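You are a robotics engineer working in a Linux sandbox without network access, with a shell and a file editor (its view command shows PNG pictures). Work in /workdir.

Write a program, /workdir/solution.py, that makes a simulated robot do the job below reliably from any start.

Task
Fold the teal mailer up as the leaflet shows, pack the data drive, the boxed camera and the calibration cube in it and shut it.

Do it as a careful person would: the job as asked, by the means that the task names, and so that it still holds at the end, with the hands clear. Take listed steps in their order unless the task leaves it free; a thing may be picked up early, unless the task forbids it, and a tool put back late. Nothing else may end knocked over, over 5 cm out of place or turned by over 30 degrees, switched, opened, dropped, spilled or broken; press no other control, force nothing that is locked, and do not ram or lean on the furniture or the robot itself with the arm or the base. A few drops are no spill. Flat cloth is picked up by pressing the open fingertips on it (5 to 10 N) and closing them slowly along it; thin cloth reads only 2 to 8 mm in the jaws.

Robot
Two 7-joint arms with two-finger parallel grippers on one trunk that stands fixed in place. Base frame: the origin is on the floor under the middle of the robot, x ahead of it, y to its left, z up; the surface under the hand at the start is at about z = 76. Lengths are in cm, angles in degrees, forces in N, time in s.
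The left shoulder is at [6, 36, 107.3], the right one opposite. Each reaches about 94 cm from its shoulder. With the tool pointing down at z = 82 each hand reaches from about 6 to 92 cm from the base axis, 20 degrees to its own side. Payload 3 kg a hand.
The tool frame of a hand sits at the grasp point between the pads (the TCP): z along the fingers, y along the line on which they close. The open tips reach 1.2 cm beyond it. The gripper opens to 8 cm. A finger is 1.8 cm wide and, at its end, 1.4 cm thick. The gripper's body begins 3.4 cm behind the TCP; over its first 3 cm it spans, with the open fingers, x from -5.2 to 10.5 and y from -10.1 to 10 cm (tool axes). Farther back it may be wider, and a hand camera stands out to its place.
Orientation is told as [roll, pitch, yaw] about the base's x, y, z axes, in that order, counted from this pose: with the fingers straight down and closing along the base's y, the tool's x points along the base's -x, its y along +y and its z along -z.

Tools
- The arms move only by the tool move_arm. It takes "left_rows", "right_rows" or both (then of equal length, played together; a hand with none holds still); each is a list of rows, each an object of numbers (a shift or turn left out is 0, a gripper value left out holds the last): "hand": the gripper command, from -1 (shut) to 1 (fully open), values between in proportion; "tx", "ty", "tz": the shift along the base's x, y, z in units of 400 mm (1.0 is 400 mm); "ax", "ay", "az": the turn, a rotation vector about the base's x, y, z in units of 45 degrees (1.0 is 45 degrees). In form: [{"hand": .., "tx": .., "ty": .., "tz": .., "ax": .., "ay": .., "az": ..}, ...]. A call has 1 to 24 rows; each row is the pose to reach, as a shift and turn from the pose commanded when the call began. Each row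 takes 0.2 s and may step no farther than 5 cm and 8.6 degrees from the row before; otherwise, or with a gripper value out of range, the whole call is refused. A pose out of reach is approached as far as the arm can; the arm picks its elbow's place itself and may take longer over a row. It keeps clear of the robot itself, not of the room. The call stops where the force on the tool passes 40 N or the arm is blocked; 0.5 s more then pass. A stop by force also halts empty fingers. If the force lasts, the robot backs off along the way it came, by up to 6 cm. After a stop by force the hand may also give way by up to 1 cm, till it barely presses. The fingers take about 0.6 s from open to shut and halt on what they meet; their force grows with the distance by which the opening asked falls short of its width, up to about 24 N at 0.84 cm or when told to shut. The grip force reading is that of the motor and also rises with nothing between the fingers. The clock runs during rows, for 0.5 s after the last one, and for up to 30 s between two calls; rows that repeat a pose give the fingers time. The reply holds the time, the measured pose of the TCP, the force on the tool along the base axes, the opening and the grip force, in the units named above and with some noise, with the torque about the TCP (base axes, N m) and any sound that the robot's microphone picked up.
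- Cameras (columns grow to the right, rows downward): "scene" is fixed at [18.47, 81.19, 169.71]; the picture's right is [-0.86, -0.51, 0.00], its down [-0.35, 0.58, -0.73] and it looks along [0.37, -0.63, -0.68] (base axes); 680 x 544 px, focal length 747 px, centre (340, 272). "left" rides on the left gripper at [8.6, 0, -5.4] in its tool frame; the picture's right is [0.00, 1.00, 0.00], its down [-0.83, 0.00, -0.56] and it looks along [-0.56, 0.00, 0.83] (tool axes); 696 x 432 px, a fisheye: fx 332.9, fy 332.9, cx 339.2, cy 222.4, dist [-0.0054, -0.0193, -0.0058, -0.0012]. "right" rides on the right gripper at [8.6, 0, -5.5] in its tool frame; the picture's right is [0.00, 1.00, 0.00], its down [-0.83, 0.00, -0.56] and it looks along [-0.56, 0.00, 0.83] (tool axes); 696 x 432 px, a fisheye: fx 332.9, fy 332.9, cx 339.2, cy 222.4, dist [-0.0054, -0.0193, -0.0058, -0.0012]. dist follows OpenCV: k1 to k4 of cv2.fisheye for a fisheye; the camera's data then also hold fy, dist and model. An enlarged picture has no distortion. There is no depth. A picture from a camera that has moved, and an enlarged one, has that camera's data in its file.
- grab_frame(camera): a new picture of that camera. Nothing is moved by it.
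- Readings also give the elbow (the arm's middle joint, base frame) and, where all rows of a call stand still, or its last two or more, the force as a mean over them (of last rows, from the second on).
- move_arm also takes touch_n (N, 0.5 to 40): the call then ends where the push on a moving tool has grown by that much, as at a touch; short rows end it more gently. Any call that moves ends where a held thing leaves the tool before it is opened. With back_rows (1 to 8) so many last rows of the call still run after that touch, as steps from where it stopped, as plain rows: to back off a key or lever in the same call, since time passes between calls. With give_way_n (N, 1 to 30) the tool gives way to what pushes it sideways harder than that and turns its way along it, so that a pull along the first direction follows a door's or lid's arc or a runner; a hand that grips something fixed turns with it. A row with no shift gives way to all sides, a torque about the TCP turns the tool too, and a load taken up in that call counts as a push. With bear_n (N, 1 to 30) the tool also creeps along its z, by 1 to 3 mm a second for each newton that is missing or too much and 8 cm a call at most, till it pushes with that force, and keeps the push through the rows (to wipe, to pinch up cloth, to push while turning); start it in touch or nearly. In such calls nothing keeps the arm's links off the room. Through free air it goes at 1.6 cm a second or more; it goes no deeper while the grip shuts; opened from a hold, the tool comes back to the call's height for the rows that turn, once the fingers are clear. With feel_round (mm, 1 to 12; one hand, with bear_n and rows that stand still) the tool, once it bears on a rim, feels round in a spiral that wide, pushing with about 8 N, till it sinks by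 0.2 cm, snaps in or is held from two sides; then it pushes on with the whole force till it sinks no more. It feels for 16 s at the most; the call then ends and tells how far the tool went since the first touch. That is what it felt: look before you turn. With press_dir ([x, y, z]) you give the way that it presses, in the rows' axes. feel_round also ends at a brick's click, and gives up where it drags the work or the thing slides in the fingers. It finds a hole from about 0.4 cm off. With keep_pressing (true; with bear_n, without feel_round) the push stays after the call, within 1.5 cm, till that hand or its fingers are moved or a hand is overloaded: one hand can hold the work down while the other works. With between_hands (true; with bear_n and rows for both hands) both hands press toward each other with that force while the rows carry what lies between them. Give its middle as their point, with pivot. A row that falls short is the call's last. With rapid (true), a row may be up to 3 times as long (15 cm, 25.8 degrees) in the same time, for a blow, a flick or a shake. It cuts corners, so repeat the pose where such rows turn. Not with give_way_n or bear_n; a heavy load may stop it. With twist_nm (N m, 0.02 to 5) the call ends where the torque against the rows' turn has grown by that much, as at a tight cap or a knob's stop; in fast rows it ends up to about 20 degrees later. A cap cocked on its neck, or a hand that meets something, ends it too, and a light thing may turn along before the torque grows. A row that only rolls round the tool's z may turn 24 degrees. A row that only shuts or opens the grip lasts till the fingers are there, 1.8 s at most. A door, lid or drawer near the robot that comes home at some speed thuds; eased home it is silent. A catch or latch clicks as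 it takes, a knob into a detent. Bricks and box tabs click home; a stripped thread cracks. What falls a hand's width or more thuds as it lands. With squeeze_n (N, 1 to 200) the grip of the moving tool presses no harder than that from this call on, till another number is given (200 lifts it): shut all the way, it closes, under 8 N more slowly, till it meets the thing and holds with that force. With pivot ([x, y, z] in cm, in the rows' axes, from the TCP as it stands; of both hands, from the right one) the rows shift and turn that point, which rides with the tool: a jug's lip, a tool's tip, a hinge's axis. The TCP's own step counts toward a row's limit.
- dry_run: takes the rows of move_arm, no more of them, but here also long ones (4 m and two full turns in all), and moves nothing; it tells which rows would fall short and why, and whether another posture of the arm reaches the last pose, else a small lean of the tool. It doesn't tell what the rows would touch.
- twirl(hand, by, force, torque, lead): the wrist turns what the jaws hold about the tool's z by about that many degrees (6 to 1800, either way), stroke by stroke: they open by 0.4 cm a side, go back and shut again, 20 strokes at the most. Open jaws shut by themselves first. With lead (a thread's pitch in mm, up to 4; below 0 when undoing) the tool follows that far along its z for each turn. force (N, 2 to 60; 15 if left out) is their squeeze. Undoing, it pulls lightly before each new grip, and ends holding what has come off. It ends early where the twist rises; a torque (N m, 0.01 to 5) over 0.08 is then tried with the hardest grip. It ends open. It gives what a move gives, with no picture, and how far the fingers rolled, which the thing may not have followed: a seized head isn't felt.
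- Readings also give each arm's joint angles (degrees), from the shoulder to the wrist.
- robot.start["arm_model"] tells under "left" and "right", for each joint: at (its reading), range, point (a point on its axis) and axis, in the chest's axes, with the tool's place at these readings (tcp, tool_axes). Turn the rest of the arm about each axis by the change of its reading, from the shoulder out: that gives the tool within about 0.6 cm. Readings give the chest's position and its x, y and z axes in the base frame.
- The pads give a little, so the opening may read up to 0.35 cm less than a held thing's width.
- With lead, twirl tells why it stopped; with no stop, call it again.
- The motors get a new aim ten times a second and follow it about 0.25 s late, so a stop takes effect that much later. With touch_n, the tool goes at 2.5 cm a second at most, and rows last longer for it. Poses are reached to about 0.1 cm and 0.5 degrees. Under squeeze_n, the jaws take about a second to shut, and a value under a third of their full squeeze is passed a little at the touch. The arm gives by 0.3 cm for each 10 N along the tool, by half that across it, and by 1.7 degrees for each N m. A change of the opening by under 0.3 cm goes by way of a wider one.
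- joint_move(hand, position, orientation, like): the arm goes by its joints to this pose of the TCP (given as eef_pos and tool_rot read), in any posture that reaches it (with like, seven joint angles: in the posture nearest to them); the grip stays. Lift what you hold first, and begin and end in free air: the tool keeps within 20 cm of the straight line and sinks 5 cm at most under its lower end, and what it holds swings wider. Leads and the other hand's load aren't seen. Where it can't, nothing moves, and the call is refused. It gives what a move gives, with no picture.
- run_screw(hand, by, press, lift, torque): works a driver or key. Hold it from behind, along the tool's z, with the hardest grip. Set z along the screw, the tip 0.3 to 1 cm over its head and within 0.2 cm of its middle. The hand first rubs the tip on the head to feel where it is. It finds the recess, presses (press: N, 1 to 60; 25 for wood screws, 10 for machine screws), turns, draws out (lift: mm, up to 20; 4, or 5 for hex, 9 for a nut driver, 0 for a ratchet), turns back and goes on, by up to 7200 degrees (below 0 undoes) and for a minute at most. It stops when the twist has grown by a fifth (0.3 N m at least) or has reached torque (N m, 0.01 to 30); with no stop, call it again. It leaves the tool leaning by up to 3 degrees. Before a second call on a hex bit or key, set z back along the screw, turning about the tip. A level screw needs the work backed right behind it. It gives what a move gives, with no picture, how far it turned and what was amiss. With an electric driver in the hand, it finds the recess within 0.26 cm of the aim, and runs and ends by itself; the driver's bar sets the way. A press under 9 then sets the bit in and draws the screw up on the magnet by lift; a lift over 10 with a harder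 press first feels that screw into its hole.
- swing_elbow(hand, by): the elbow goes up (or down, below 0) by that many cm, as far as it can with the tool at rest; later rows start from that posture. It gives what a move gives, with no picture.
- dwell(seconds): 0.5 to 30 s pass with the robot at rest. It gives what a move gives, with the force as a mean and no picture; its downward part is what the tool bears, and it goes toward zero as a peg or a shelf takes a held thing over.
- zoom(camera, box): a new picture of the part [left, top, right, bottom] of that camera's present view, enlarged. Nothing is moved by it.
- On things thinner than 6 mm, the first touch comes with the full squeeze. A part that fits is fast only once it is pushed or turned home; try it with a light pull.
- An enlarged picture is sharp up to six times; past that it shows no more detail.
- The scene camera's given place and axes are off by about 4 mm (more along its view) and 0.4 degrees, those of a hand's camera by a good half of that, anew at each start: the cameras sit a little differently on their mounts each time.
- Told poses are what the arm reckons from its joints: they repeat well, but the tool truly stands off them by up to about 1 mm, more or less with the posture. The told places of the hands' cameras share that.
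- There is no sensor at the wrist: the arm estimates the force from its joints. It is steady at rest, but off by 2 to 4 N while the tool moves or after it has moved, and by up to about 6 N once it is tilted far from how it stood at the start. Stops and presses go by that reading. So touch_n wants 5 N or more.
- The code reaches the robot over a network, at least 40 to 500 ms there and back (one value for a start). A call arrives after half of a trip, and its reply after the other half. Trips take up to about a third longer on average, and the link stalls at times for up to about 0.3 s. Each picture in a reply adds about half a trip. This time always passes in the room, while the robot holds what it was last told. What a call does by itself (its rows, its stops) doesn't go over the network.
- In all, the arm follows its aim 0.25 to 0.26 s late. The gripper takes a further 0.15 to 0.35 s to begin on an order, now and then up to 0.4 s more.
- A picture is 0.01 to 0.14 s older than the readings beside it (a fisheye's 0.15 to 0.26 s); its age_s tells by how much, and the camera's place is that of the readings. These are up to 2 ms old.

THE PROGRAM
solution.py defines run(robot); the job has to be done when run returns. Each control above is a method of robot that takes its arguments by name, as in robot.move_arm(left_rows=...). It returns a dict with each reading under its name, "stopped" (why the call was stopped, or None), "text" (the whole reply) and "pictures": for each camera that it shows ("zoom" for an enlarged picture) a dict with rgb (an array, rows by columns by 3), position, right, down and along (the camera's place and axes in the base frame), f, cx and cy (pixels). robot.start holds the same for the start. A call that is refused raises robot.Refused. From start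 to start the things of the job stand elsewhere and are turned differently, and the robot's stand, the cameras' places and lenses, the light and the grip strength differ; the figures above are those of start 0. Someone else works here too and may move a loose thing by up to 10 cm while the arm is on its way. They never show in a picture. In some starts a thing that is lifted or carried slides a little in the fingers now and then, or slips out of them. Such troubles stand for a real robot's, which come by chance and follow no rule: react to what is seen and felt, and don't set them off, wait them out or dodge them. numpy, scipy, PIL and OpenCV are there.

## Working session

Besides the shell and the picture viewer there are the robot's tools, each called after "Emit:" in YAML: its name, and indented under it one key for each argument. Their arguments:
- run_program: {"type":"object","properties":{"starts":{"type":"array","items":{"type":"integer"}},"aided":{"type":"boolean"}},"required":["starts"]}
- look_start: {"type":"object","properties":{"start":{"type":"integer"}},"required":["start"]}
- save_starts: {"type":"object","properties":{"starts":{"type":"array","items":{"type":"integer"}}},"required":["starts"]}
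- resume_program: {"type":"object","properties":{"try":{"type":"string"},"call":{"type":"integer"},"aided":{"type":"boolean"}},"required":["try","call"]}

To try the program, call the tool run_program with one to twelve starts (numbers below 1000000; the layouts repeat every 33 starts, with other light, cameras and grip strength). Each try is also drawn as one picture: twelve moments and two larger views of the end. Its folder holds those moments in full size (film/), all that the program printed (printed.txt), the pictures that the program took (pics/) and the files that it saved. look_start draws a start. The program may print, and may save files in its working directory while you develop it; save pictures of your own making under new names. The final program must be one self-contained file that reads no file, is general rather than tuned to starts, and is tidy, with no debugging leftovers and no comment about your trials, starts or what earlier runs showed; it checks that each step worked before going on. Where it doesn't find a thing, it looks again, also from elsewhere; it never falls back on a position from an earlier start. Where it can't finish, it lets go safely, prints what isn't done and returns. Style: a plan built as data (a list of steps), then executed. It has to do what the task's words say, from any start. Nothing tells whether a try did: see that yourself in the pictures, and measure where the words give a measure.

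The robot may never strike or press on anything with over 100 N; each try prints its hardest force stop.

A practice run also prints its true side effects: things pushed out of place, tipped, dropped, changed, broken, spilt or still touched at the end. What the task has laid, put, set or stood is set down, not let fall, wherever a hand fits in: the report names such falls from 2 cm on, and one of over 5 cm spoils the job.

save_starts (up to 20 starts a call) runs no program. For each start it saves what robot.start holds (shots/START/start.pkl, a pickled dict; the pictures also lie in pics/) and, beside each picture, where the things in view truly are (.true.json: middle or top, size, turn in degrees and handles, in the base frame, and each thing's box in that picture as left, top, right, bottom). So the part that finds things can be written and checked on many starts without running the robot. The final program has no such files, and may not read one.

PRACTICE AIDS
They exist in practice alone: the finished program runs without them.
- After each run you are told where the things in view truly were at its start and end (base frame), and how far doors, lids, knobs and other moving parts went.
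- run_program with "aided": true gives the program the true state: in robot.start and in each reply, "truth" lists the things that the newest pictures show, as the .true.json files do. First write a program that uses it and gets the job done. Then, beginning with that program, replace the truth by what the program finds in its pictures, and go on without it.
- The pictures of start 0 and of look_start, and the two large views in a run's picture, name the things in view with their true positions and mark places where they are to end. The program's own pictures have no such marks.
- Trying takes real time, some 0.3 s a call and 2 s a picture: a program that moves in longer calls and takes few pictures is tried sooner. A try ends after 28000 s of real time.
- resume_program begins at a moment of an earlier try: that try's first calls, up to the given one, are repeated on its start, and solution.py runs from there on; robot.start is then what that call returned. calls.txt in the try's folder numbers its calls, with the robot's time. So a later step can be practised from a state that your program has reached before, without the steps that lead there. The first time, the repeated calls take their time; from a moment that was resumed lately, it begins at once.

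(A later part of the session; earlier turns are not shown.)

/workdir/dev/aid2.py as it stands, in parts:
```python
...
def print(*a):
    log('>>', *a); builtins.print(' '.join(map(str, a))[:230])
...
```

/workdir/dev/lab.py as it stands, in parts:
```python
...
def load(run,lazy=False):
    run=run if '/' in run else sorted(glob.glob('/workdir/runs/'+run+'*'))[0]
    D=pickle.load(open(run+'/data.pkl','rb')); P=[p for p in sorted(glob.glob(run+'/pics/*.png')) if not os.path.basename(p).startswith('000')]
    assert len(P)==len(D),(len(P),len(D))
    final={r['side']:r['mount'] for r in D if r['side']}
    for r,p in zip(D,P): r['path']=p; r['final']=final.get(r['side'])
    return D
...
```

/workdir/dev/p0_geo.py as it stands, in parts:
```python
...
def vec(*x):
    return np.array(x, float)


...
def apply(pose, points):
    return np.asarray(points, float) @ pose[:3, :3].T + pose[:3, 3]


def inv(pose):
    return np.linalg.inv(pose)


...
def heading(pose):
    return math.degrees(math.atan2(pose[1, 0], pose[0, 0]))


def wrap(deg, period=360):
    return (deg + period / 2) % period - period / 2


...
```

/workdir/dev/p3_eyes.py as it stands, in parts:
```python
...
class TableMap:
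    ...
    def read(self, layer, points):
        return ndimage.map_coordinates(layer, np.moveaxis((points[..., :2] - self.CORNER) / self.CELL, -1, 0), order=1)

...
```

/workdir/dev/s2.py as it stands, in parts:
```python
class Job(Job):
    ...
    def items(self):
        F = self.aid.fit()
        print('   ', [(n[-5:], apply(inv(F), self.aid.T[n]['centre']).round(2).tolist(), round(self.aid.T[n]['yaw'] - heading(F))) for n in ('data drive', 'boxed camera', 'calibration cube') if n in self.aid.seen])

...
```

```bash
cd /workdir/runs; sed -n '/===== pack the data drive/,/===== fold the left wing/p' 065_start3/log.txt | sed 's/| F=.*| d/| d/; s/| [A-Z][a-zA-Z]*[=?].*| d/| d/' | cut -c1-200 | grep -v "^#[0-9]* [0-9]*s look" | head -120
```

```text
===== pack the data drive
   find data drive 8 0.84 False
   find data drive 8 0.85 False
#209 530s pack L[-2 27.2 23.2] F[2 0 -2] g7.96 q6:73 | d-0.08,-0.02,0.2
#210 534s find R[ 2.7 -39  30.6] F[-1 -2 -0] g7.99 q6:80 | d-0.08,-0.02,0.2
   find data drive 24 0.99 [ 0.09  0.1  -0.02] 0.1
#212 537s pick R[ 8.9 -33.1 25.1] F[-2 -2 0] g7.99 q6:72 | d-0.12,-0.00,0.2
#213 540s pick R[ 9 -33.1 11.1] F[-2 -2 1] g7.99 q6:60 | d-0.07,-0.05,0.3
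   find data drive 11 0.99 [ 0.11  0.1  -0.02] -0.0
#215 542s pick R[ 8.9 -33.1  5.4] F[1 1 -1] g6.10 q6:56 | d-0.07,-0.05,0.3
#216 544s pick R[ 8.9 -33.1  2.1] F[1 -2 1] g6.10 q6:53 | d-0.07,-0.05,0.3 inhand[-0.46 -0.11 0.83] t0
#217 546s pick R[ 8.9 -33.1  2.2] F[-0 -2 -1] g4.48 q6:53 | d-0.07,-0.05,0.3 inhand[-0.49 0.04 0.85] t0
   gripped True 0.95 [-0.12  0.22 -0.  ]
#219 549s pack R[ 8.9 -33  5.8] F[-0 -1 -2] g4.48 q6:56 | d-0.07,-0.05,0.3 inhand[-0.45 -0.06 0.81] t0
#220 552s pack R[-3.6 -17  5.8] F[-2 -0 -1] g4.48 q6:57 | d-0.05,-0.06,-0.0 inhand[-0.41 0.03 0.87] t0
#221 554s seat R[-3.6 -17  5.8] F[-1 -2 0] g4.48 q6:57 | d-0.05,-0.06,-0.0 inhand[-0.42 -0.05 0.79] t0
   held 0.96 [-0.11  0.    0.03] [-0.    0.57 -0.  ]
#223 558s pack R[-2.5 -2.9 8.9] F[-1 -0 -0] g4.48 q6:66 | d-0.05,-0.06,-0.0 inhand[-0.5 -0.01 0.79] t0
#224 560s pack L[-2 27.2 23.2] F[0 0 -1] g7.96 q6:73 | d-0.05,-0.06,-0.0 inhand[-0.42 -0.02 0.88] t0
#226 562s seat R[-2.5 -2.9 8.9] F[-1 -2 -1] g4.48 q6:66 | d-0.05,-0.06,-0.0 inhand[-0.42 -0.02 0.88] t0
   held 0.96 [-0.02  0.    0.05] [ 0.   -0.13 -0.  ]
#228 566s pack R[0 -2.9 8.8] F[-2 -1 -1] g4.48 q6:67 | d-0.05,-0.06,-0.0 inhand[-0.49 -0.02 0.86] t0
#229 569s pack R[0.1 -2.9 3.1] F[-1 -1 -1] g4.48 q6:63 | d-0.07,-0.05,0.2 inhand[-0.41 0  0.79] t0
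#230 570s pack R[0.1 -2.9 3.1] F[-1 0 -1] g4.48 q6:63 | d-0.07,-0.05,0.2 inhand[-0.4  0.02 0.81] t0
#231 572s pack R[0.1 -2.9 3.1] F[-1 0 -1] g5.07 q6:63 | d-0.07,-0.05,0.2 inhand[-0.48 0.02 1.91] t0
#232 574s pack R[-2.9 -3 11.2] F[-1 -2 1] g5.07 q6:67 | d-0.05,-0.06,-0.0
#233 576s pack R[-8.4 -4.1 23.7] F[-1 -2 -0] g5.07 q6:75 | d-0.05,-0.04,0.1
   find data drive 8 0.99 [0.03 0.11 0.08] -0.6
---- True at [52.1 17. ] -1.0 err 0.13,-0.00,-0.2 true F?88 B?86 Lfe?90 Lbe=90 Lo=90 Lt=84 Li=95 Rfe?90 Rbe=90 Ro?90 Rt=86 Ri=93 || est F=89 B=86 Lfe=90 Lbe=90 Lo=90 Lt=86 Li=94 Rfe=90 Rbe=90 Ro=90 Rt
===== pack the boxed camera
   find boxed camera 8 0.66 False
   find boxed camera 8 0.61 False
#237 586s pack L[-2 27.2 23.2] F[1 0 -2] g7.96 q6:73 | d-0.09,-0.01,0.2
#238 590s find R[ 2.7 -39  30.6] F[1 -1 1] g7.96 q6:84 | d-0.09,-0.01,0.2
   find boxed camera 24 0.91 [-0.02  0.05 -0.02] -0.2
#240 593s pick R[11.6 -26.2 25.8] F[-2 -2 0] g7.96 q6:79 | d-0.13,0.00,0.2
#241 595s pick R[11.6 -26.2 11.8] F[-1 2 1] g7.96 q6:67 | d-0.13,0.00,0.2
   find boxed camera 11 0.94 [ 0.04  0.09 -0.02] -0.0
#243 598s pick R[11.8 -26.2  6 ] F[-1 -1 -0] g5.14 q6:63 | d-0.08,-0.05,0.3
#244 600s pick R[11.7 -26.2  2.8] F[-1 -1 0] g5.14 q6:60 | d-0.07,-0.08,0.2 inhand[-0.68 -0.12 1.11] t0
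#245 602s pick R[11.7 -26.2  2.8] F[-1 -0 0] g3.55 q6:60 | d-0.07,-0.08,0.2 inhand[-0.63 -0.02 1.12] t0
   gripped True 0.89 [-0.16  0.18 -0.  ]
#247 604s pack R[11.7 -26.2  6.5] F[-0 -2 -1] g3.55 q6:63 | d-0.08,-0.05,0.3 inhand[-0.64 0.03 1.11] t0
#248 608s pack R[-3.8 -17  6.5] F[-1 -2 1] g3.55 q6:61 | d-0.06,-0.05,-0.0 inhand[-0.6  0.03 1.13] t0
#249 609s seat R[-3.8 -17  6.5] F[-0 -2 1] g3.55 q6:61 | d-0.06,-0.05,-0.0 inhand[-0.59 0.05 1.14] t0
   held 0.97 [-0.03 -0.   -0.02] [0.  0.1 0. ]
#251 615s pack R[-2.8 2.4 9.6] F[-1 -3 1] g3.55 q6:72 | d-0.10,-0.04,-0.0 inhand[-0.59 0.05 1.15] t0
#252 616s pack L[-2 27.2 23.2] F[-0 1 -2] g7.96 q6:73 | d-0.10,-0.04,-0.0 inhand[-0.58 -0.01 1.15] t0
#254 618s seat R[-2.8 2.4 9.6] F[-1 -2 0] g3.55 q6:72 | d-0.10,-0.04,-0.0 inhand[-0.58 -0.01 1.15] t0
   held 0.93 [0.08 0.   0.  ] [-0.   -0.43  0.  ]
#256 622s pack R[-0.8 2.4 9.7] F[-1 -1 -1] g3.55 q6:72 | d-0.10,-0.04,-0.0 inhand[-0.62 0.03 1.16] t0
#257 626s pack R[-0.8 2.3 3.3] F[-3 -1 -3] g3.55 q6:68 | d-0.10,-0.04,-0.0 inhand[-0.61 -0.02 1.15] t0
#258 629s pack R[-0.4 3.5 3.3] F[-4 -2 4] g3.55 q6:69 | d-0.10,-0.04,-0.0 inhand[-0.62 0.06 1.14] t0
#259 631s pack R[-0.4 3.5 3.3] F[1 -1 -1] g4.14 q6:69 | d-0.10,-0.04,-0.0 inhand[-0.64 0.04 1.74] t0
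#260 633s pack R[-3.3 3.3 11 ] F[-1 -1 -1] g4.14 q6:73 | d-0.10,-0.04,-0.0
#261 635s pack R[-8.8 -4 24.4] F[0 -1 -0] g4.14 q6:78 | d-0.06,-0.04,0.1
   find boxed camera 8 0.9 [0.11 0.09 0.08] -0.4
---- True at [52.1 17. ] -1.0 err 0.14,0.02,-0.2 true F?88 B?86 Lfe?90 Lbe=90 Lo?90 Lt=84 Li=95 Rfe?90 Rbe=90 Ro=90 Rt=86 Ri=93 || est F=89 B=86 Lfe=90 Lbe=90 Lo=91 Lt=86 Li=94 Rfe=90 Rbe=90 Ro=90 Rt=
===== pack the calibration cube
   find calibration cube 8 0.63 False
   find calibration cube 8 0.6 False
#265 645s pack L[-1.9 27.2 23.3] F[2 -1 -2] g7.96 q6:73 | d-0.10,-0.04,0.2
#266 649s find R[ 2.7 -39  30.6] F[-1 -1 -0] g7.96 q6:86 | d-0.10,-0.04,0.2
   find calibration cube 24 0.96 [ 0.06  0.11 -0.02] -0.3
#268 651s pick R[ 6.6 -39.8 26.3] F[-1 -2 1] g7.96 q6:82 | d-0.10,-0.04,0.2
#269 654s pick R[ 6.7 -39.8 12.3] F[-1 -1 0] g7.96 q6:70 | d-0.14,-0.02,0.2
   find calibration cube 11 0.98 [ 0.01  0.12 -0.02] -0.2
#271 656s pick R[ 6.6 -39.8  6.5] F[-1 -1 1] g4.37 q6:66 | d-0.14,-0.02,0.2
#272 658s pick R[ 6.6 -39.8  3.3] F[-0 -1 1] g4.37 q6:63 | d-0.14,-0.02,0.2 inhand[0.1 -0.12 1.49] t0
#273 660s pick R[ 6.6 -39.8  3.3] F[-1 -0 0] g2.74 q6:63 | d-0.14,-0.02,0.2 inhand[0.12 -0.02 1.52] t0
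   gripped True 0.91 [-0.16  0.14 -0.  ]
#275 662s pack R[ 6.6 -39.8  7 ] F[-1 -0 -1] g2.74 q6:66 | d-0.14,-0.02,0.2 inhand[0.12 0.05 1.51] t0
#276 665s pack R[-2.9 -17  7 ] F[-1 -2 0] g2.74 q6:68 | d-0.07,-0.08,-0.0 inhand[0.17 0.03 1.54] t1
#277 667s seat R[-2.9 -17.1  7 ] F[-3 0 1] g2.74 q6:68 | d-0.07,-0.08,-0.0 inhand[0.18 0.07 1.53] t0
   held 0.99 [-0.    0.   -0.06] [-0.    0.37  0.  ]
#279 670s pack R[-2 -0.5 10.2] F[-1 -1 1] g2.74 q6:76 | d-0.09,-0.07,0.1 inhand[0.17 0.03 1.55] t1
#280 671s pack L[-1.9 27.2 23.3] F[1 -1 -1] g7.96 q6:73 | d-0.09,-0.07,0.1 inhand[0.17 -0.04 1.55] t1
#282 674s seat R[-2 -0.5 10.2] F[0 -1 0] g2.70 q6:76 | d-0.09,-0.07,0.1 inhand[0.17 -0.04 1.55] t1
   held 0.98 [-0.    0.    0.01] [-0.  0.  0.]
#284 676s pack R[-1 -0.5 10.1] F[-1 -0 3] g2.70 q6:76 | d-0.07,-0.08,-0.0 inhand[0.14 0  1.54] t1
#285 679s pack R[-0.9 -0.4 5.1] F[-0 -1 0] g2.70 q6:72 | d-0.07,-0.08,-0.0 inhand[0.12 -0.01 1.57] t1 STOP stopped in row 12 (right hand): the force on the tool changed by as much as was asked; the co
#286 681s pack R[-1 -0.6 10 ] F[-2 -2 -1] g2.70 q6:76 | d-0.07,-0.08,-0.0 inhand[0.11 0  1.52] t1
#287 682s seat R[-1 -0.6 10 ] F[-2 -2 -1] g2.70 q6:76 | d-0.07,-0.08,-0.0 inhand[0.1 -0.03 1.54] t1
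   held 0.96 [ 0.16 -0.   -0.06] [ 0.   -0.71 -0.  ]
#289 684s pack R[-0.8 -0.6 10.2] F[-0 -3 -1] g2.70 q6:76 | d-0.07,-0.08,-0.0 inhand[0.14 0.06 1.56] t0
#290 688s pack R[-0.8 -0.6 5 ] F[-2 0 2] g2.70 q6:71 | d-0.07,-0.08,-0.0 inhand[0.11 0.03 1.52] t0 STOP stopped in row 12 (right hand): the force on the tool changed by as much as was asked; the comma
#291 690s pack R[-0.7 -0.5 10.2] F[-1 -0 -0] g2.70 q6:75 | d-0.07,-0.08,-0.0 inhand[0.13 -0.02 1.58] t0
#292 691s seat R[-0.7 -0.5 10.2] F[-1 -1 0] g2.70 q6:75 | d-0.07,-0.08,-0.0 inhand[0.12 -0.02 1.57] t0
   held 0.99 [-0.08  0.   -0.  ] [-0.    0.25  0.  ]
#294 693s pack R[-1.4 -0.6 10.2] F[-2 0 -1] g2.70 q6:75 | d-0.07,-0.08,-0.0 inhand[0.12 0.01 1.49] t0
#295 697s pack R[-1.3 -0.5 5 ] F[-1 -3 2] g2.70 q6:71 | d-0.07,-0.08,-0.0 inhand[0.18 0.02 1.53] t0 STOP stopped in row 12 (right hand): the force on the tool changed by as much as was asked; the comm
#296 699s pack R[-1.6 -0.6 10.2] F[-1 1 -1] g2.70 q6:74 | d-0.07,-0.08,-0.0 inhand[0.14 0  1.48] t0
#297 704s put_back R[ 6.6 -39.8  7 ] F[-3 0 -0] g2.70 q6:64 | d-0.14,-0.02,0.2 inhand[0.16 0.04 1.49] t0
#298 707s put_back R[ 6.6 -39.8  3.3] F[-1 -1 2] g2.70 q6:61 | d-0.14,-0.02,0.2 inhand[0.12 -0.02 1.52] t0 STOP stopped in row 8 (right hand): the force on the tool changed by as much as was asked; th
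>> pack the calibration cube: the calibration cube does not go into the box
#299 708s let_go L[-1.9 27.2 23.3] F[0 -1 -2] g7.96 q6:73 | d-0.14,-0.02,0.2
#300 710s let_go L[-1.9 28.4 30.2] F[1 -0 -3] g7.96 q6:81 | d-0.14,-0.02,0.2
#301 711s let_go L[-1.9 28.4 30.2] F[1 -0 -2] g7.96 q6:81 | d-0.14,-0.02,0.2
#302 712s let_go R[ 6.6 -39.8  3.3] F[-1 -2 -0] g4.22 q6:61 | d-0.14,-0.02,0.2
#303 714s let_go R[ 6.6 -39.8 10.3] F[-0 -1 -0] g4.22 q6:65 | d-0.14,-0.02,0.2
#304 716s let_go R[ 6.6 -39.8 30 ] F[-1 -1 -1] g4.22 q6:82 | d-0.14,-0.02,0.2
   find calibration cube 8 0.6 False
   find calibration cube 8 0.6 False
#308 726s pack L[-2 27.2 23.2] F[2 -2 -0] g7.96 q6:72 | d-0.08,-0.03,0.2
#309 730s find R[ 0.7 -39.9 30.6] F[-0 -1 2] g7.99 q6:84 | d-0.09,-0.06,-0.0
   find calibration cube 24 0.95 [ 0.04  0.11 -0.02] -1.0
#311 732s pick R[ 6.6 -39.7 26.2] F[-5 -1 1] g7.99 q6:79 | d-0.08,-0.03,0.2
#312 735s pick R[ 6.6 -39.7 12.3] F[-0 1 1] g7.99 q6:66 | d-0.13,-0.01,0.2
   find calibration cube 11 0.98 [ 0.03  0.13 -0.02] -0.7
#314 737s pick R[ 6.5 -39.7  6.4] F[-3 -2 1] g4.40 q6:62 | d-0.13,-0.01,0.2
#315 740s pick R[ 6.6 -39.7  3.3] F[-2 -1 1] g4.40 q6:60 | d-0.13,-0.01,0.2 inhand[0.02 -0.14 1.5 ] t0
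#316 742s pick R[ 6.6 -39.7  3.3] F[-1 -0 1] g2.74 q6:60 | d-0.13,-0.01,0.2 inhand[0.05 -0.04 1.52] t0
   gripped True 0.88 [-0.13  0.14  0.  ]
#318 744s pack R[ 6.5 -39.6  7 ] F[-1 -1 -1] g2.74 q6:62 | d-0.13,-0.01,0.2 inhand[0  0.05 1.49] t0
#319 747s pack R[-3.1 -17  7 ] F[-1 -2 0] g2.74 q6:65 | d-0.06,-0.07,-0.0 inhand[-0.01 -0.01 1.49] t0
#320 748s seat R[-3.1 -17  7 ] F[-1 -0 -1] g2.74 q6:65 | d-0.06,-0.07,-0.0 inhand[-0.01 0  1.49] t0
   held 0.98 [ 0.13 -0.   -0.02] [ 0.   -0.52 -0.  ]
#322 752s pack R[-2.1 -0.5 10.1] F[-2 -0 -1] g2.74 q6:73 | d-0.07,-0.06,0.1 inhand[0.01 -0.04 1.5 ] t0
#323 753s pack L[-2 27.2 23.2] F[0 -2 -2] g7.96 q6:72 | d-0.07,-0.06,0.1 inhand[-0.02 -0.03 1.49] t0
#325 755s seat R[-2.1 -0.4 10.1] F[-1 -0 -1] g2.74 q6:73 | d-0.07,-0.06,0.1 inhand[-0.02 -0.03 1.49] t0
```

```bash
cd /workdir/runs; for r in 065_start3 065_start16 065_start19 065_start14 065_start0; do echo $r; grep -- "^---- " $r/log.txt | sed -n '13,15p' | sed 's/.*\[(/[(/' ; done; sed -n '/===== pack the calibration/,/===== fold the left wing/p' 065_start3/log.txt | sed 's/| [A-Z][a-zA-Z]*[=?].*| d/| d/' | cut -c1-150 | grep -v "^#[0-9]* [0-9]*s look" | tail -22; echo;  sed -n '/===== pack the calibration/,/===== fold the left wing/p' 065_start16/log.txt | sed 's/| [A-Z][a-zA-Z]*[=?].*| d/| d/' | cut -c1-150 | grep STOP; ls 065_start3/pics | tail -60 | tr '\n' ' '
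```

```text
065_start3
[('rive', [0.8, -2.9, 0.3], 0)]
[('rive', [1.2, -1.5, 0.3], 0), ('mera', [0.3, 3.5, 0.3], 0)]
[('rive', [1.1, -1.5, 0.3], 0), ('mera', [0.3, 3.5, 0.3], 0), ('cube', [-1.1, -0.3, 2.1], -1)]
065_start16
[('rive', [0.5, -2.8, 0.3], 0)]
[('rive', [0.5, -3.9, 0.3], 0), ('mera', [0.4, 3.5, 0.3], 0)]
[('rive', [0.6, -3.8, 0.3], 0), ('mera', [0.4, 3.5, 0.3], 0), ('cube', [15.7, -36.9, 0.4], 100)]
065_start19
[('rive', [0.3, -3.0, 0.3], 0)]
[('rive', [0.5, -3.9, 0.3], 4), ('mera', [0.2, 3.4, 0.3], 0)]
[('rive', [0.5, -3.9, 0.3], 4), ('mera', [0.3, 3.4, 0.3], 0), ('cube', [-1.6, -0.2, 1.4], 1)]
065_start14
[('rive', [0.7, -2.6, 0.3], -180)]
[('rive', [0.7, -3.9, 0.3], -180), ('mera', [0.4, 3.6, 0.3], -180)]
[('rive', [0.7, -3.9, 0.3], -180), ('mera', [0.4, 3.6, 0.3], -180), ('cube', [-1.4, -0.2, 0.3], -180)]
065_start0
[('rive', [0.4, -2.9, 0.3], 0)]
[('rive', [0.4, -4.7, 0.3], 0), ('mera', [0.3, 3.4, 0.3], 0)]
[('rive', [0.5, -4.7, 0.3], 0), ('mera', [0.3, 3.4, 0.3], 0), ('cube', [-1.0, -0.5, 0.3], 0)]
#314 737s pick R[ 6.5 -39.7  6.4] F[-3 -2 1] g4.40 q6:62 | d-0.13,-0.01,0.2
#315 740s pick R[ 6.6 -39.7  3.3] F[-2 -1 1] g4.40 q6:60 | d-0.13,-0.01,0.2 inhand[0.02 -0.14 1.5 ] t0
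#316 742s pick R[ 6.6 -39.7  3.3] F[-1 -0 1] g2.74 q6:60 | d-0.13,-0.01,0.2 inhand[0.05 -0.04 1.52] t0
   gripped True 0.88 [-0.13  0.14  0.  ]
#318 744s pack R[ 6.5 -39.6  7 ] F[-1 -1 -1] g2.74 q6:62 | d-0.13,-0.01,0.2 inhand[0  0.05 1.49] t0
#319 747s pack R[-3.1 -17  7 ] F[-1 -2 0] g2.74 q6:65 | d-0.06,-0.07,-0.0 inhand[-0.01 -0.01 1.49] t0
#320 748s seat R[-3.1 -17  7 ] F[-1 -0 -1] g2.74 q6:65 | d-0.06,-0.07,-0.0 inhand[-0.01 0  1.49] t0
   held 0.98 [ 0.13 -0.   -0.02] [ 0.   -0.52 -0.  ]
#322 752s pack R[-2.1 -0.5 10.1] F[-2 -0 -1] g2.74 q6:73 | d-0.07,-0.06,0.1 inhand[0.01 -0.04 1.5 ] t0
#323 753s pack L[-2 27.2 23.2] F[0 -2 -2] g7.96 q6:72 | d-0.07,-0.06,0.1 inhand[-0.02 -0.03 1.49] t0
#325 755s seat R[-2.1 -0.4 10.1] F[-1 -0 -1] g2.74 q6:73 | d-0.07,-0.06,0.1 inhand[-0.02 -0.03 1.49] t0
   held 0.96 [ 0.12 -0.   -0.09] [ 0.   -0.58  0.  ]
#327 758s pack R[-1.2 -0.5 10.2] F[-2 -1 0] g2.74 q6:74 | d-0.06,-0.07,-0.0 inhand[0.04 -0.04 1.55] t1
#328 761s pack R[-1.2 -0.4 5 ] F[-2 -2 8] g2.74 q6:70 | d-0.06,-0.07,-0.0 inhand[0.02 -0.01 1.51] t0
#329 762s pack R[-1.2 -0.4 5 ] F[-1 -1 7] g2.74 q6:70 | d-0.07,-0.06,0.1 inhand[0.02 -0.03 1.51] t0
#330 764s pack R[-1.2 -0.4 5 ] F[-1 1 0] g3.40 q6:70 | d-0.07,-0.06,0.1 inhand[0.01 0.06 1.52] t0
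#331 766s pack R[-4.2 -0.5 12.5] F[-1 -0 3] g3.40 q6:74 | d-0.06,-0.07,-0.0
#332 768s pack R[-8.3 -4 25 ] F[1 -0 -1] g3.40 q6:82 | d-0.06,-0.05,0.1
   find calibration cube 8 0.94 [-0.09 -0.88 -1.72] 0.6
>> FOUND OFF calibration cube 8 0.9404556751251221 [-0.09 -0.88 -1.72]
---- True at [52.1 17. ] -1.0 err 0.13,0.03,-0.2 true F?88 B?86 Lfe?90 Lbe=90 Lo?90 Lt=84 Li=95 Rfe?90 Rbe=90 Ro=90 Rt=86 Ri=93 || est F=89 B=86 Lfe=9
===== fold the left wing in

#272 614s pack R[-1.1 -0.4 5 ] F[0 1 0] g2.69 q6:68 | d-0.10,0.02,-0.1 inhand[-0.06 0.03 1.47] t1 STOP stopped in row 12 (right hand): the force on th
#277 621s pack R[-0.6 -0.5 5 ] F[0 0 -1] g2.69 q6:68 | d-0.09,0.01,-0.1 inhand[-0.1  0.06 1.45] t1 STOP stopped in row 12 (right hand): the force on t
#282 629s pack R[-1.6 -0.5 5 ] F[-0 0 -0] g2.69 q6:67 | d-0.09,0.01,-0.1 inhand[-0.06 0.04 1.47] t1 STOP stopped in row 12 (right hand): the force on 
#315 685s pack R[-1 -0.4 5 ] F[0 1 -1] g2.69 q6:66 | d-0.09,-0.06,-0.1 inhand[-0.07 0.01 1.45] t0 STOP stopped in row 12 (right hand): the force on th
#320 692s pack R[-0.6 -0.5 4.9] F[-0 1 0] g2.69 q6:66 | d-0.08,-0.07,-0.1 inhand[-0.12 0.04 1.43] t0 STOP stopped in row 12 (right hand): the force on
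#325 700s pack R[-1.4 -0.5 4.9] F[-1 3 -1] g2.69 q6:66 | d-0.08,-0.07,-0.1 inhand[-0.08 0.06 1.44] t0 STOP stopped in row 12 (right hand): the force o
#358 756s pack R[-1 -0.4 4.9] F[-2 1 -0] g2.69 q6:65 | d-0.07,0.01,-0.1 inhand[-0.06 0.02 1.43] t0 STOP stopped in row 12 (right hand): the force on t
#363 763s pack R[-0.5 -0.6 4.9] F[-0 1 -1] g2.69 q6:65 | d-0.06,-0.00,-0.2 inhand[-0.09 -0.01 1.44] t1 STOP stopped in row 12 (right hand): the force 
#368 771s pack R[-1.3 -0.4 4.9] F[-1 -1 -1] g2.69 q6:64 | d-0.06,-0.00,-0.2 inhand[-0.09 0.01 1.42] t0 STOP stopped in row 12 (right hand): the force 
#401 827s pack R[-0.9 -0.5 5 ] F[0 1 0] g2.69 q6:64 | d-0.09,-0.04,-0.1 inhand[-0.18 -0.04 1.5 ] t0 STOP stopped in row 12 (right hand): the force on 
#406 834s pack R[-0.5 -0.4 5 ] F[-0 1 0] g2.69 q6:64 | d-0.08,-0.05,-0.2 inhand[-0.18 -0.01 1.49] t0 STOP stopped in row 12 (right hand): the force on
#411 842s pack R[-1.4 -0.5 5 ] F[-1 1 0] g2.69 q6:63 | d-0.09,-0.04,-0.1 inhand[-0.15 0.07 1.51] t0 STOP stopped in row 12 (right hand): the force on 
308_left.json 308_left.png 309_right.json 309_right.png 312_right.json 312_right.png 316_right.json 316_right.png 320_right.json 320_right.png 324_right.json 324_right.png 327_left.json 327_left.png 329_right.json 329_right.png 334_right.json 334_right.png 340_right.json 340_right.png 353_left.json 353_left.png 354_right.json 354_right.png 358_right.json 358_right.png 361_right.json 361_right.png 365_right.json 365_right.png 369_right.json 369_right.png 372_left.json 372_left.png 374_right.json 374_right.png 383_left.json 383_left.png 384_right.json 384_right.png 388_right.json 388_right.png 402_left.json 402_left.png 403_right.json 403_right.png 407_left.json 407_left.png 421_left.json 421_left.png 422_right.json 422_right.png 425_left.json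 425_left.png 440_right.json 440_right.png 454_left.json 454_left.png 455_right.json 455_right.png 
```

```bash
cd /workdir/dev; cat > ti.py <<'EOF'
import pickle,sys
exec(open('/workdir/dev/p0_geo.py').read())
np.set_printoptions(precision=2,suppress=True,linewidth=190)
run=sys.argv[1]; name=sys.argv[2]; last=None
for n,F,ang,H,T in pickle.load(open(f'/workdir/runs/{run}/snaps.pkl','rb')):
    t=[v for k,v in T.items() if name in k]
    if not t: continue
    t=t[0]; p=apply(inv(F),t['centre'])
    if last is None or np.linalg.norm(vec(*t['centre'])-last)>0.25:
        if len(sys.argv)<4 or int(sys.argv[3])<=int(n)<=int(sys.argv[4]): print(n,p,round(wrap(t['yaw']-heading(F))),t.get('tilt'),'R',apply(inv(F),H[-1][0][:3,3]),round(H[-1][1],2))
        last=vec(*t['centre'])
EOF
for r in 065_start3 065_start16 065_start0 065_start14; do echo $r; python ti.py $r drive; done; grep -n "" ../runs/065_start3/calls.txt | sed -n '285,300p' | cut -c1-200
```

```text
065_start3
4 [ 20.67 -42.43   1.3 ] -6 0 R [ -0.04 -27.2   23.18] 7.99
219 [  9.19 -33.31   5.  ] -28 0 R [  8.81 -33.04   5.81] 4.48
220 [ -3.1  -16.91   4.9 ] 0 0 R [ -3.52 -16.94   5.77] 4.48
223 [-1.91 -2.88  8.1 ] 0 0 R [-2.42 -2.88  8.88] 4.48
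228 [ 0.59 -2.83  8.  ] 0 0 R [ 0.09 -2.81  8.85] 4.48
229 [ 0.6  -2.84  2.3 ] 0 0 R [ 0.18 -2.84  3.08] 4.48
231 [ 0.7  -2.84  1.2 ] 0 0 R [ 0.19 -2.86  3.1 ] 5.07
258 [ 1.09 -1.13  1.2 ] -1 0 R [-0.33  3.5   3.34] 3.55
259 [ 1.2  -1.43  1.2 ] 0 0 R [-0.35  3.52  3.34] 4.14
345 [ 1.15 -1.34  1.2 ] 0 0 R [ 7.56 -0.15 20.36] 0.26
346 [ 1.18 -1.37  1.2 ] 0 0 R [ 7.16 -0.2  20.38] 0.26
363 [ 1.09 -1.41  1.2 ] 0 0 R [ 6.16 -7.84 11.94] 4.48
364 [ 1.07 -1.39  1.2 ] 0 0 R [ 5.91 -6.18 11.93] 1.7
391 [ 1.09 -1.47  1.2 ] 0 0 R [-2.8   0.09  8.87] 5.33
065_start16
4 [  6.76 -34.45   1.3 ] 93 0 R [ -1.71 -27.23  23.17] 8.0
205 [  8.5 -36.7   5. ] 85 0 R [  8.4  -37.21   5.76] 4.45
206 [ -3.1  -16.77   5.  ] 0 0 R [ -3.54 -16.8    5.76] 4.45
209 [-1.97 -2.67  8.1 ] 0 0 R [-2.47 -2.71  8.89] 4.45
214 [ 0.53 -2.78  8.  ] 0 0 R [ 0.02 -2.74  8.81] 4.45
215 [ 0.52 -2.77  2.3 ] 0 0 R [ 0.03 -2.75  3.06] 4.45
217 [ 0.52 -2.77  1.2 ] 0 0 R [ 0.04 -2.75  3.02] 5.07
245 [ 0.55 -3.89  1.2 ] 0 0 R [-0.54  3.43  3.07] 3.55
065_start0
4 [  9.98 -36.15   1.3 ] -9 0 R [  0.46 -27.33  23.21] 8.01
225 [  1.1 -45.1   5. ] -26 0 R [  0.55 -44.8    5.82] 4.47
226 [ -2.93 -17.     4.7 ] 0 3 R [ -3.52 -17.03   5.81] 4.44
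229 [-1.93 -2.89  8.  ] 0 1 R [-2.65 -2.86  9.11] 4.44
234 [ 0.36 -2.87  8.1 ] 0 1 R [-0.26 -2.9   9.19] 4.44
235 [ 0.47 -2.87  2.3 ] 0 1 R [-0.18 -2.87  3.35] 4.44
237 [ 0.47 -2.87  1.2 ] 0 0 R [-0.17 -2.87  3.33] 5.04
264 [ 0.49 -4.65  1.2 ] 0 0 R [-0.47  3.5   3.09] 3.57
310 [ 0.45 -4.59  1.2 ] 0 0 R [ 7.14 -0.25 20.42] 0.27
311 [ 0.35 -4.59  1.2 ] 0 0 R [ 6.72 -0.32 20.44] 0.27
328 [ 0.42 -4.64  1.2 ] 0 0 R [ 6.01 -7.95 11.91] 4.47
329 [ 0.28 -4.64  1.2 ] 0 0 R [ 5.77 -6.25 11.87] 1.65
362 [ 0.25 -4.59  1.2 ] 0 0 R [ -1.89 -26.99  23.14] 7.05
065_start14
4 [ 21.85 -29.25   1.3 ] -103 0 R [  5.74 -27.58  23.14] 8.01
225 [  4.83 -36.58   1.3 ] -139 0 R [  4.61 -36.74   2.16] 4.48
227 [  4.83 -36.58   5.  ] -139 0 R [  4.59 -36.75   5.86] 4.48
228 [ -3.17 -16.68   4.5 ] -180 3 R [ -3.52 -16.65   5.82] 4.44
231 [-1.78 -2.65  7.8 ] -180 1 R [-2.27 -2.55  9.13] 4.44
236 [ 0.72 -2.59  7.9 ] -180 1 R [ 0.2  -2.53  9.26] 4.44
237 [ 0.71 -2.58  2.  ] -180 1 R [ 0.2  -2.55  3.29] 4.44
239 [ 0.71 -2.58  1.2 ] -180 0 R [ 0.21 -2.54  3.32] 5.08
267 [ 0.74 -3.88  1.2 ] -180 0 R [-0.11  3.73  2.99] 3.57
311 [ 0.68 -3.85  1.2 ] -180 0 R [ 7.12  0.12 20.44] 0.28
313 [ 0.62 -3.88  1.2 ] 180 0 R [ 6.64  0.09 20.46] 0.28
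330 [ 0.69 -3.82  1.2 ] -179 0 R [ 5.87 -8.02 11.84] 4.48
332 [ 0.75 -3.82  1.2 ] -179 0 R [ 5.79 -6.37 11.85] 1.65
285:285 679.3 s move_arm
286:286 680.9 s move_arm
287:287 682.2 s move_arm
288:288 682.8 s grab_frame
289:289 684.5 s move_arm
290:290 688.0 s move_arm
291:291 689.7 s move_arm
292:292 691.0 s move_arm
293:293 691.5 s grab_frame
294:294 693.2 s move_arm
295:295 696.9 s move_arm
296:296 698.7 s move_arm
297:297 704.0 s move_arm
298:298 706.9 s move_arm
299:299 708.1 s move_arm
300:300 710.0 s move_arm
```

```bash
cd /workdir/runs; sed -n '/===== break/,/===== stand the front/p' 065_start11/log.txt | cut -c1-220 | head -60; grep -n -B6 -A12 "held thing left" 065_start14/log.txt | sed 's/| [A-Z][a-zA-Z]*[=?].*| d/| d/' | cut -c1-170 | head -40
```

```text
===== break the creases of the front and back walls
#15 30s press joint L[3 11.7 37.8] F[-0 1 -0] g8.00 q6:70 | | d-0.08,-0.01,0.1
#16 32s press L[14.2 6.9 14.5] F[0 1 -0] g8.00 q6:44 | | d-0.07,-0.00,0.1
#17 33s press L[14.2 7 14.5] F[0 1 -0] g8.00 q6:44 | | d-0.07,-0.00,0.1
#19 35s press L[14.2 4.9 2.5] F[1 2 -1] g8.00 q6:34 | | d-0.07,-0.00,0.1
#20 37s press L[14.3 5  1.8] F[-0 1 0] g8.00 q6:33 | | d-0.04,-0.01,0.1 STOP stopped in row 5 (left hand): the force on the tool changed by as much as was asked; the commanded pose now li
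#21 38s press L[14.3 5  1.8] F[-8 3 24] g7.98 q6:33 | | d0.01,-0.01,0.1
>> break the creases of the front and back walls: it found no way there; nothing moved
#22 40s let_go L[14.3 5  1.8] F[-8 3 24] g7.98 q6:33 | | d0.01,-0.01,0.1
#23 42s let_go L[14.2 7.4 7.1] F[1 1 -1] g8.00 q6:38 | | d-0.03,0.07,0.1
#24 44s let_go L[14.2 7.3 30 ] F[1 1 -1] g8.00 q6:62 | | d-0.03,0.07,0.1
#25 45s look L[3 11.5 37.8] F[-1 0 -0] g8.00 q6:70 | | d-0.01,0.07,0.2
#28 51s press L[14.2 6.9 14.4] F[0 1 -1] g8.00 q6:44 | | d-0.09,-0.01,0.1
#29 52s press L[14.2 6.9 14.5] F[1 0 -1] g8.00 q6:44 | | d-0.09,-0.01,0.1
#31 54s press L[14.2 4.9 2.6] F[1 3 -0] g8.00 q6:34 | | d-0.08,-0.01,0.1
#32 56s press L[14.2 4.9 1.8] F[1 2 0] g8.00 q6:33 | | d-0.08,-0.01,0.1 STOP stopped in row 5 (left hand): the force on the tool changed by as much as was asked; the commanded pose now li
#33 57s press L[14.2 4.9 1.8] F[-9 2 24] g8.00 q6:33 | | d-0.06,-0.01,0.1
#34 61s tip_base joint L[14.2 4.9 1.8] F[-8 2 23] g8.00 q6:33 R[ 2.6 -11.4 37.9] F[1 1 1] g8.00 q6:89 | | d-0.05,-0.00,0.0
#35 64s tip_base L[14.2 4.9 1.8] F[-8 2 23] g8.00 q6:33 R[-9.8 -3.1 7.4] F[1 1 0] g0.00 q6:43 | | d-0.04,-0.02,0.1
#36 65s find_edge L[14.2 4.9 1.8] F[-8 2 24] g8.00 q6:33 R[-9.8 -3.2 2.2] F[3 2 0] g0.00 q6:39 | | d-0.05,-0.02,0.1
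#37 67s find_edge L[14.3 4.9 1.8] F[-7 2 23] g8.00 q6:33 R[-9.7 -3.2 1.8] F[2 2 -0] g0.00 q6:38 | | d-0.04,-0.01,0.1 STOP stopped in row 6 (right hand): the force on the tool changed by as much as was asked; the commande
#38 68s find_edge L[14.3 4.9 1.8] F[-8 2 24] g8.00 q6:33 R[-13.6 -3.3  1.9] F[1 -0 -1] g0.00 q6:35 | | d-0.02,-0.01,0.0
#39 70s find_edge L[14.3 4.9 1.8] F[-7 2 23] g8.00 q6:33 R[-13.4 -3.3  1.6] F[1 -0 -1] g0.00 q6:35 | | d-0.02,-0.01,0.0
#40 71s find_edge L[14.3 4.9 1.8] F[-7 2 23] g8.00 q6:33 R[-13.2 -3.2  1.6] F[-1 0 -1] g0.00 q6:35 | | d-0.02,-0.01,0.0
#41 72s find_edge L[14.3 4.8 1.8] F[-7 2 23] g8.00 q6:33 R[-13  -3.3  1.6] F[-1 1 -1] g0.00 q6:35 | | d-0.02,-0.01,0.0
#42 74s find_edge L[14.3 4.8 1.8] F[-7 2 23] g8.00 q6:33 R[-12.8 -3.3  1.5] F[0 0 -1] g0.00 q6:35 | | d-0.02,-0.01,0.0
#43 75s find_edge L[14.3 4.8 1.8] F[-5 1 23] g8.00 q6:33 R[-12.7 -3.3  1.6] F[-3 0 -0] g0.00 q6:35 | | d0.04,-0.01,0.1
#44 76s find_edge L[14.4 4.9 1.8] F[-3 1 24] g8.00 q6:33 R[-12.6 -3.3  1.6] F[-5 -1 0] g0.00 q6:35 | | d0.10,-0.01,0.2
#45 81s tip_base L[14.4 4.9 1.8] F[-3 -0 23] g8.00 q6:33 R[-3.8 -3.2 16.5] F[-4 -1 4] g0.00 q6:52 | F=7 B=58 | d2.88,0.00,0.2 tilt59
#46 82s tip_base L[14.4 4.9 1.8] F[-3 0 23] g8.00 q6:33 R[-4.7 -3.3 17.3] F[2 1 -1] g0.00 q6:52 | B=18 | d0.37,-0.03,0.2 tilt19
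#47 86s tip_base L[14.4 4.9 1.8] F[-4 1 24] g8.00 q6:33 R[-7.1 -2.5 4.3] F[1 0 0] g7.98 q6:32 | B=16 | d0.37,-0.03,0.2 tilt17
#48 91s tip_base L[14.5 4.9 1.8] F[-3 0 24] g8.00 q6:33 R[0.8 -2.5 15.6] F[1 -0 1] g3.99 q6:37 | F=3 B=64 | d3.38,-0.03,0.2 tilt65
#49 93s tip_base L[14.5 4.9 1.8] F[-3 0 24] g8.00 q6:33 R[-1 -2.5 14.9] F[2 0 1] g0.28 q6:36 | B=64 | d3.38,-0.03,0.2 tilt65
#50 94s tip_base L[14.5 4.9 1.8] F[-3 0 24] g8.00 q6:33 R[-1 -2.5 14.9] F[1 1 1] g0.28 q6:36 | B=64 | d3.38,-0.03,0.2 tilt65
#51 103s tip_base dwell L[14.5 4.9 1.8] F[-3 0 24] g8.00 q6:33 | B=64 | d3.38,-0.03,0.2 tilt65
#52 105s tip_base L[14.5 4.9 1.8] F[-3 1 24] g8.00 q6:34 R[-3.5 -2.5 13 ] F[3 2 1] g0.28 q6:38 | F=26 B=46 | d1.88,-0.03,0.2 tilt46
#53 106s tip_base L[14.2 4.9 2.5] F[1 2 -1] g8.00 q6:34 | F=27 B=45 | d1.88,-0.03,0.2 tilt46
#54 108s tip_base L[14.2 4.9 3.5] F[0 2 -1] g8.00 q6:34 | F=27 B=45 | d1.88,-0.03,0.2 tilt46
#55 110s tip_base L[-2 27.2 23.2] F[0 1 -1] g8.00 q6:52 | F=27 B=45 | d1.78,-0.03,0.2 tilt46
#56 114s tip_base R[-5.6 -2.5 5 ] F[2 1 4] g0.28 q6:42 | F=89 B=30 | d0.12,-0.03,0.1
#57 116s drag R[-5.7 -2.5 5.3] F[2 2 2] g0.28 q6:42 | F=88 B=30 | d0.07,-0.01,0.2 tilt1
#58 118s drag L[-2 27.2 23.2] F[-0 2 -0] g8.00 q6:51 R[-5.7 -2.4 5.3] F[1 1 0] g0.28 q6:37 | F=88 B=28 | d0.00,0.00,0.0 tilt1
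#59 119s drag R[-5.7 -2.5 5.1] F[-0 0 1] g0.28 q6:37 | F=89 B=28 | d-0.02,-0.02,0.0
#60 121s press L[0 20.3 14.4] F[-1 1 1] g8.00 q6:36 | F=89 B=28 | d-0.03,-0.04,-0.1
#61 122s press L[0 20.4 14.4] F[-1 -0 0] g8.00 q6:36 | F=89 B=28 | d-0.03,-0.04,-0.1
#63 124s press L[-0 18.4 2.5] F[-1 2 -0] g8.00 q6:20 | F=89 B=29 | d-0.03,-0.04,-0.1
#64 126s press L[-0 18.3 1.7] F[0 -0 0] g8.00 q6:19 | F=89 B=29 | d0.03,-0.04,-0.2 STOP stopped in row 5 (left hand): the force on the tool changed by as much as was asked; the commanded pose now li
#65 127s press L[0 18.3 1.7] F[-6 -2 20] g8.00 q6:19 | F=89 B=29 | d0.03,-0.04,-0.2
#66 129s drag L[0 18.3 1.7] F[-6 -2 19] g8.00 q6:19 R[-5.8 -2.5 5.1] F[2 -0 1] g7.97 q6:37 | F=51 B=29 | d0.05,-0.03,-0.2
#67 130s drag L[0 18.3 1.7] F[-5 -2 19] g8.00 q6:19 R[-5.8 -2.6 7 ] F[1 1 0] g7.97 q6:38 | F=51 B=29 | d0.05,-0.03,-0.2
#68 131s drag L[0 18.3 1.7] F[-5 -2 19] g8.00 q6:19 R[-5.7 -2.5 13.1] F[1 1 -0] g7.97 q6:43 | F=51 B=29 | d0.05,-0.03,-0.2
#69 133s drag L[0 18.3 1.7] F[-6 -3 20] g8.00 q6:19 R[-2.1 -27.1 23.1] F[1 2 1] g7.97 q6:64 | F=51 B=29 | d0.05,-0.01,-0.2
#70 136s look L[0 18.3 1.7] F[-5 -4 20] g8.00 q6:19 R[ 3 -11.4 37.9] F[-1 0 -2] g7.97 q6:82 | F=51 B=29 | d0.08,-0.03,-0.0
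---- True at [56.08 13.97] -0.0 err 0.13,0.05,-0.2 true F=51 B=29 || est F=51 B=29 []
===== stand the front wall up
197-#201 518s pick R[ 4.3 -36.9 11.1] F[0 1 -1] g7.94 q6:65 | d-0.08,-0.11,0.3
198-   find data drive 11 1.0 [-0.3   0.07 -0.02] 0.1
199-#203 520s pick R[ 4.5 -36.7  5.4] F[-1 0 0] g6.05 q6:61 | d-0.03,-0.11,-0.2
200-#204 523s pick R[ 4.5 -36.7  2.1] F[-1 0 -0] g6.05 q6:59 | d-0.03,-0.11,-0.2 inhand[-0.23 0.15 0.77] t0
201-#205 525s pick R[ 4.5 -36.7  2.1] F[-1 0 0] g4.48 q6:59 | d-0.03,-0.11,-0.2 inhand[-0.24 -0  0.8 ] t0
202-   gripped True 0.99 [ 0.1  -0.11 -0.  ]
203:#207 528s pack R[ 4.4 -36.6  5.8] F[0 -0 -1] g0.00 q6:61 | d-0.03,-0.11,-0.2 STOP stopped in row 2 (right hand): the held thing left the tool; the commanded pose is n
204:>> pack the data drive: stopped in row 2 (right hand): the held thing left the tool; the commanded pose is now the measured one
205-#208 529s let_go L[-2 27.2 23.2] F[-1 -1 2] g7.98 q6:70 | d-0.03,-0.11,-0.2
206-#209 531s let_go L[-2 28.4 30.1] F[0 0 2] g7.98 q6:78 | d-0.08,-0.11,0.3
207-#210 532s let_go L[-2 28.4 30 ] F[-0 -1 3] g7.98 q6:78 | d-0.08,-0.11,0.3
208-#211 533s let_go R[ 4.4 -36.7  5.8] F[-1 0 -1] g1.50 q6:61 | d-0.08,-0.11,0.3
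209-#212 535s let_go R[ 4.5 -36.6 12.8] F[0 -0 0] g1.50 q6:66 | d-0.08,-0.11,0.3
210-#213 537s let_go R[ 4.4 -36.7 30 ] F[-1 -0 0] g1.50 q6:82 | d-0.08,-0.11,0.3
211-#214 540s look L[3 11.5 37.9] F[0 2 3] g7.98 q6:79 R[ 3 -11.5 37.9] F[1 1 0] g7.98 q6:87 | d-0.08,-0.11,0.3
212-   find data drive 8 0.83 False
213-   find data drive 8 0.82 False
214-#217 551s pack L[-2 27.2 23.2] F[-1 1 1] g7.98 q6:69 | d-0.07,-0.42,-0.1
215-#218 554s find R[-1.5 -37  30.6] F[1 -0 1] g7.98 q6:77 | d-0.07,-0.42,-0.1
216-   find data drive 24 0.99 [-0.05  0.19 -0.02] 0.2
```

```bash
cd /workdir/dev; cat > tmv.py <<'EOF'
import pickle,sys,glob
exec(open('/workdir/dev/p0_geo.py').read())
np.set_printoptions(precision=1,suppress=True,linewidth=190)
for run in sorted(sum([glob.glob('/workdir/runs/'+a+'*') for a in sys.argv[1:]],[])):
    last={}; out=[]
    try: S=pickle.load(open(f'{run}/snaps.pkl','rb'))
    except Exception: continue
    for n,F,ang,H,T in S:
        for k,t in T.items():
            c=vec(*t['centre'])
            if k in last and np.linalg.norm(c-last[k])>1.0:
                d=min(np.linalg.norm(H[h][0][:3,3]-c) for h in H)
                if d>(22 if 'mailer' in k else 7): out.append(f'{n} {k} {last[k]}->{c} hand{d:.0f}')
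            last[k]=c
    print(run.split('/')[-1], out)
EOF
python tmv.py 062 063 064 065
```

```text
062_start1 ['245 data drive [53.4 18.1 77.2]->[53.5 16.4 77.2] hand8']
062_start12 ['63 boxed camera [69.4 -2.7 77.7]->[69.3 -3.9 77.7] hand32', '292 data drive [55.7 19.9 77.2]->[55.7 18.  77.2] hand8']
062_start17 ['258 data drive [54.4  6.9 77.2]->[54.4  5.1 77.2] hand8']
062_start3 []
062_start6 ['228 data drive [53.8  7.2 77.2]->[53.8  5.5 77.2] hand8']
062_start9 []
063_start0 []
063_start10 []
063_start11 []
063_start13 []
063_start14 []
063_start16 []
063_start18 []
063_start2 []
063_start4 []
063_start5 []
063_start7 []
063_start8 []
064_start10 ['242 data drive [53.8  6.8 77.2]->[53.7  5.  77.2] hand8']
064_start2 ['255 data drive [53.4  8.  77.2]->[53.3  6.2 77.2] hand8']
064_start3 []
064_start4 ['271 data drive [56.4 14.2 77.2]->[56.5 12.3 77.2] hand8']
064_start5 ['242 data drive [53.9  6.1 77.2]->[54.   4.3 77.2] hand8']
064_start7 ['242 data drive [54.5  6.3 77.2]->[54.4  4.5 77.2] hand8']
064_start8 ['245 data drive [53.9  6.  77.2]->[53.9  4.3 77.2] hand8']
064_start9 ['297 data drive [60.7  6.  77.2]->[60.8  4.2 77.2] hand8']
065_start0 ['264 data drive [54.   6.1 77.2]->[54.   4.3 77.2] hand8']
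065_start11 ['288 data drive [57.  11.  77.2]->[57.   8.5 77.2] hand9']
065_start13 ['259 data drive [57.2  5.9 77.2]->[57.1  4.2 77.2] hand8']
065_start14 ['267 data drive [54.9 12.4 77.2]->[54.9 11.1 77.2] hand8']
065_start16 ['245 data drive [53.8  6.3 77.2]->[53.8  5.2 77.2] hand8']
065_start17 ['256 data drive [54.3  5.9 77.2]->[54.3  4.5 77.2] hand8']
065_start18 ['243 data drive [57.9  9.2 77.2]->[58.   7.4 77.2] hand8']
065_start19 []
065_start3 []
```

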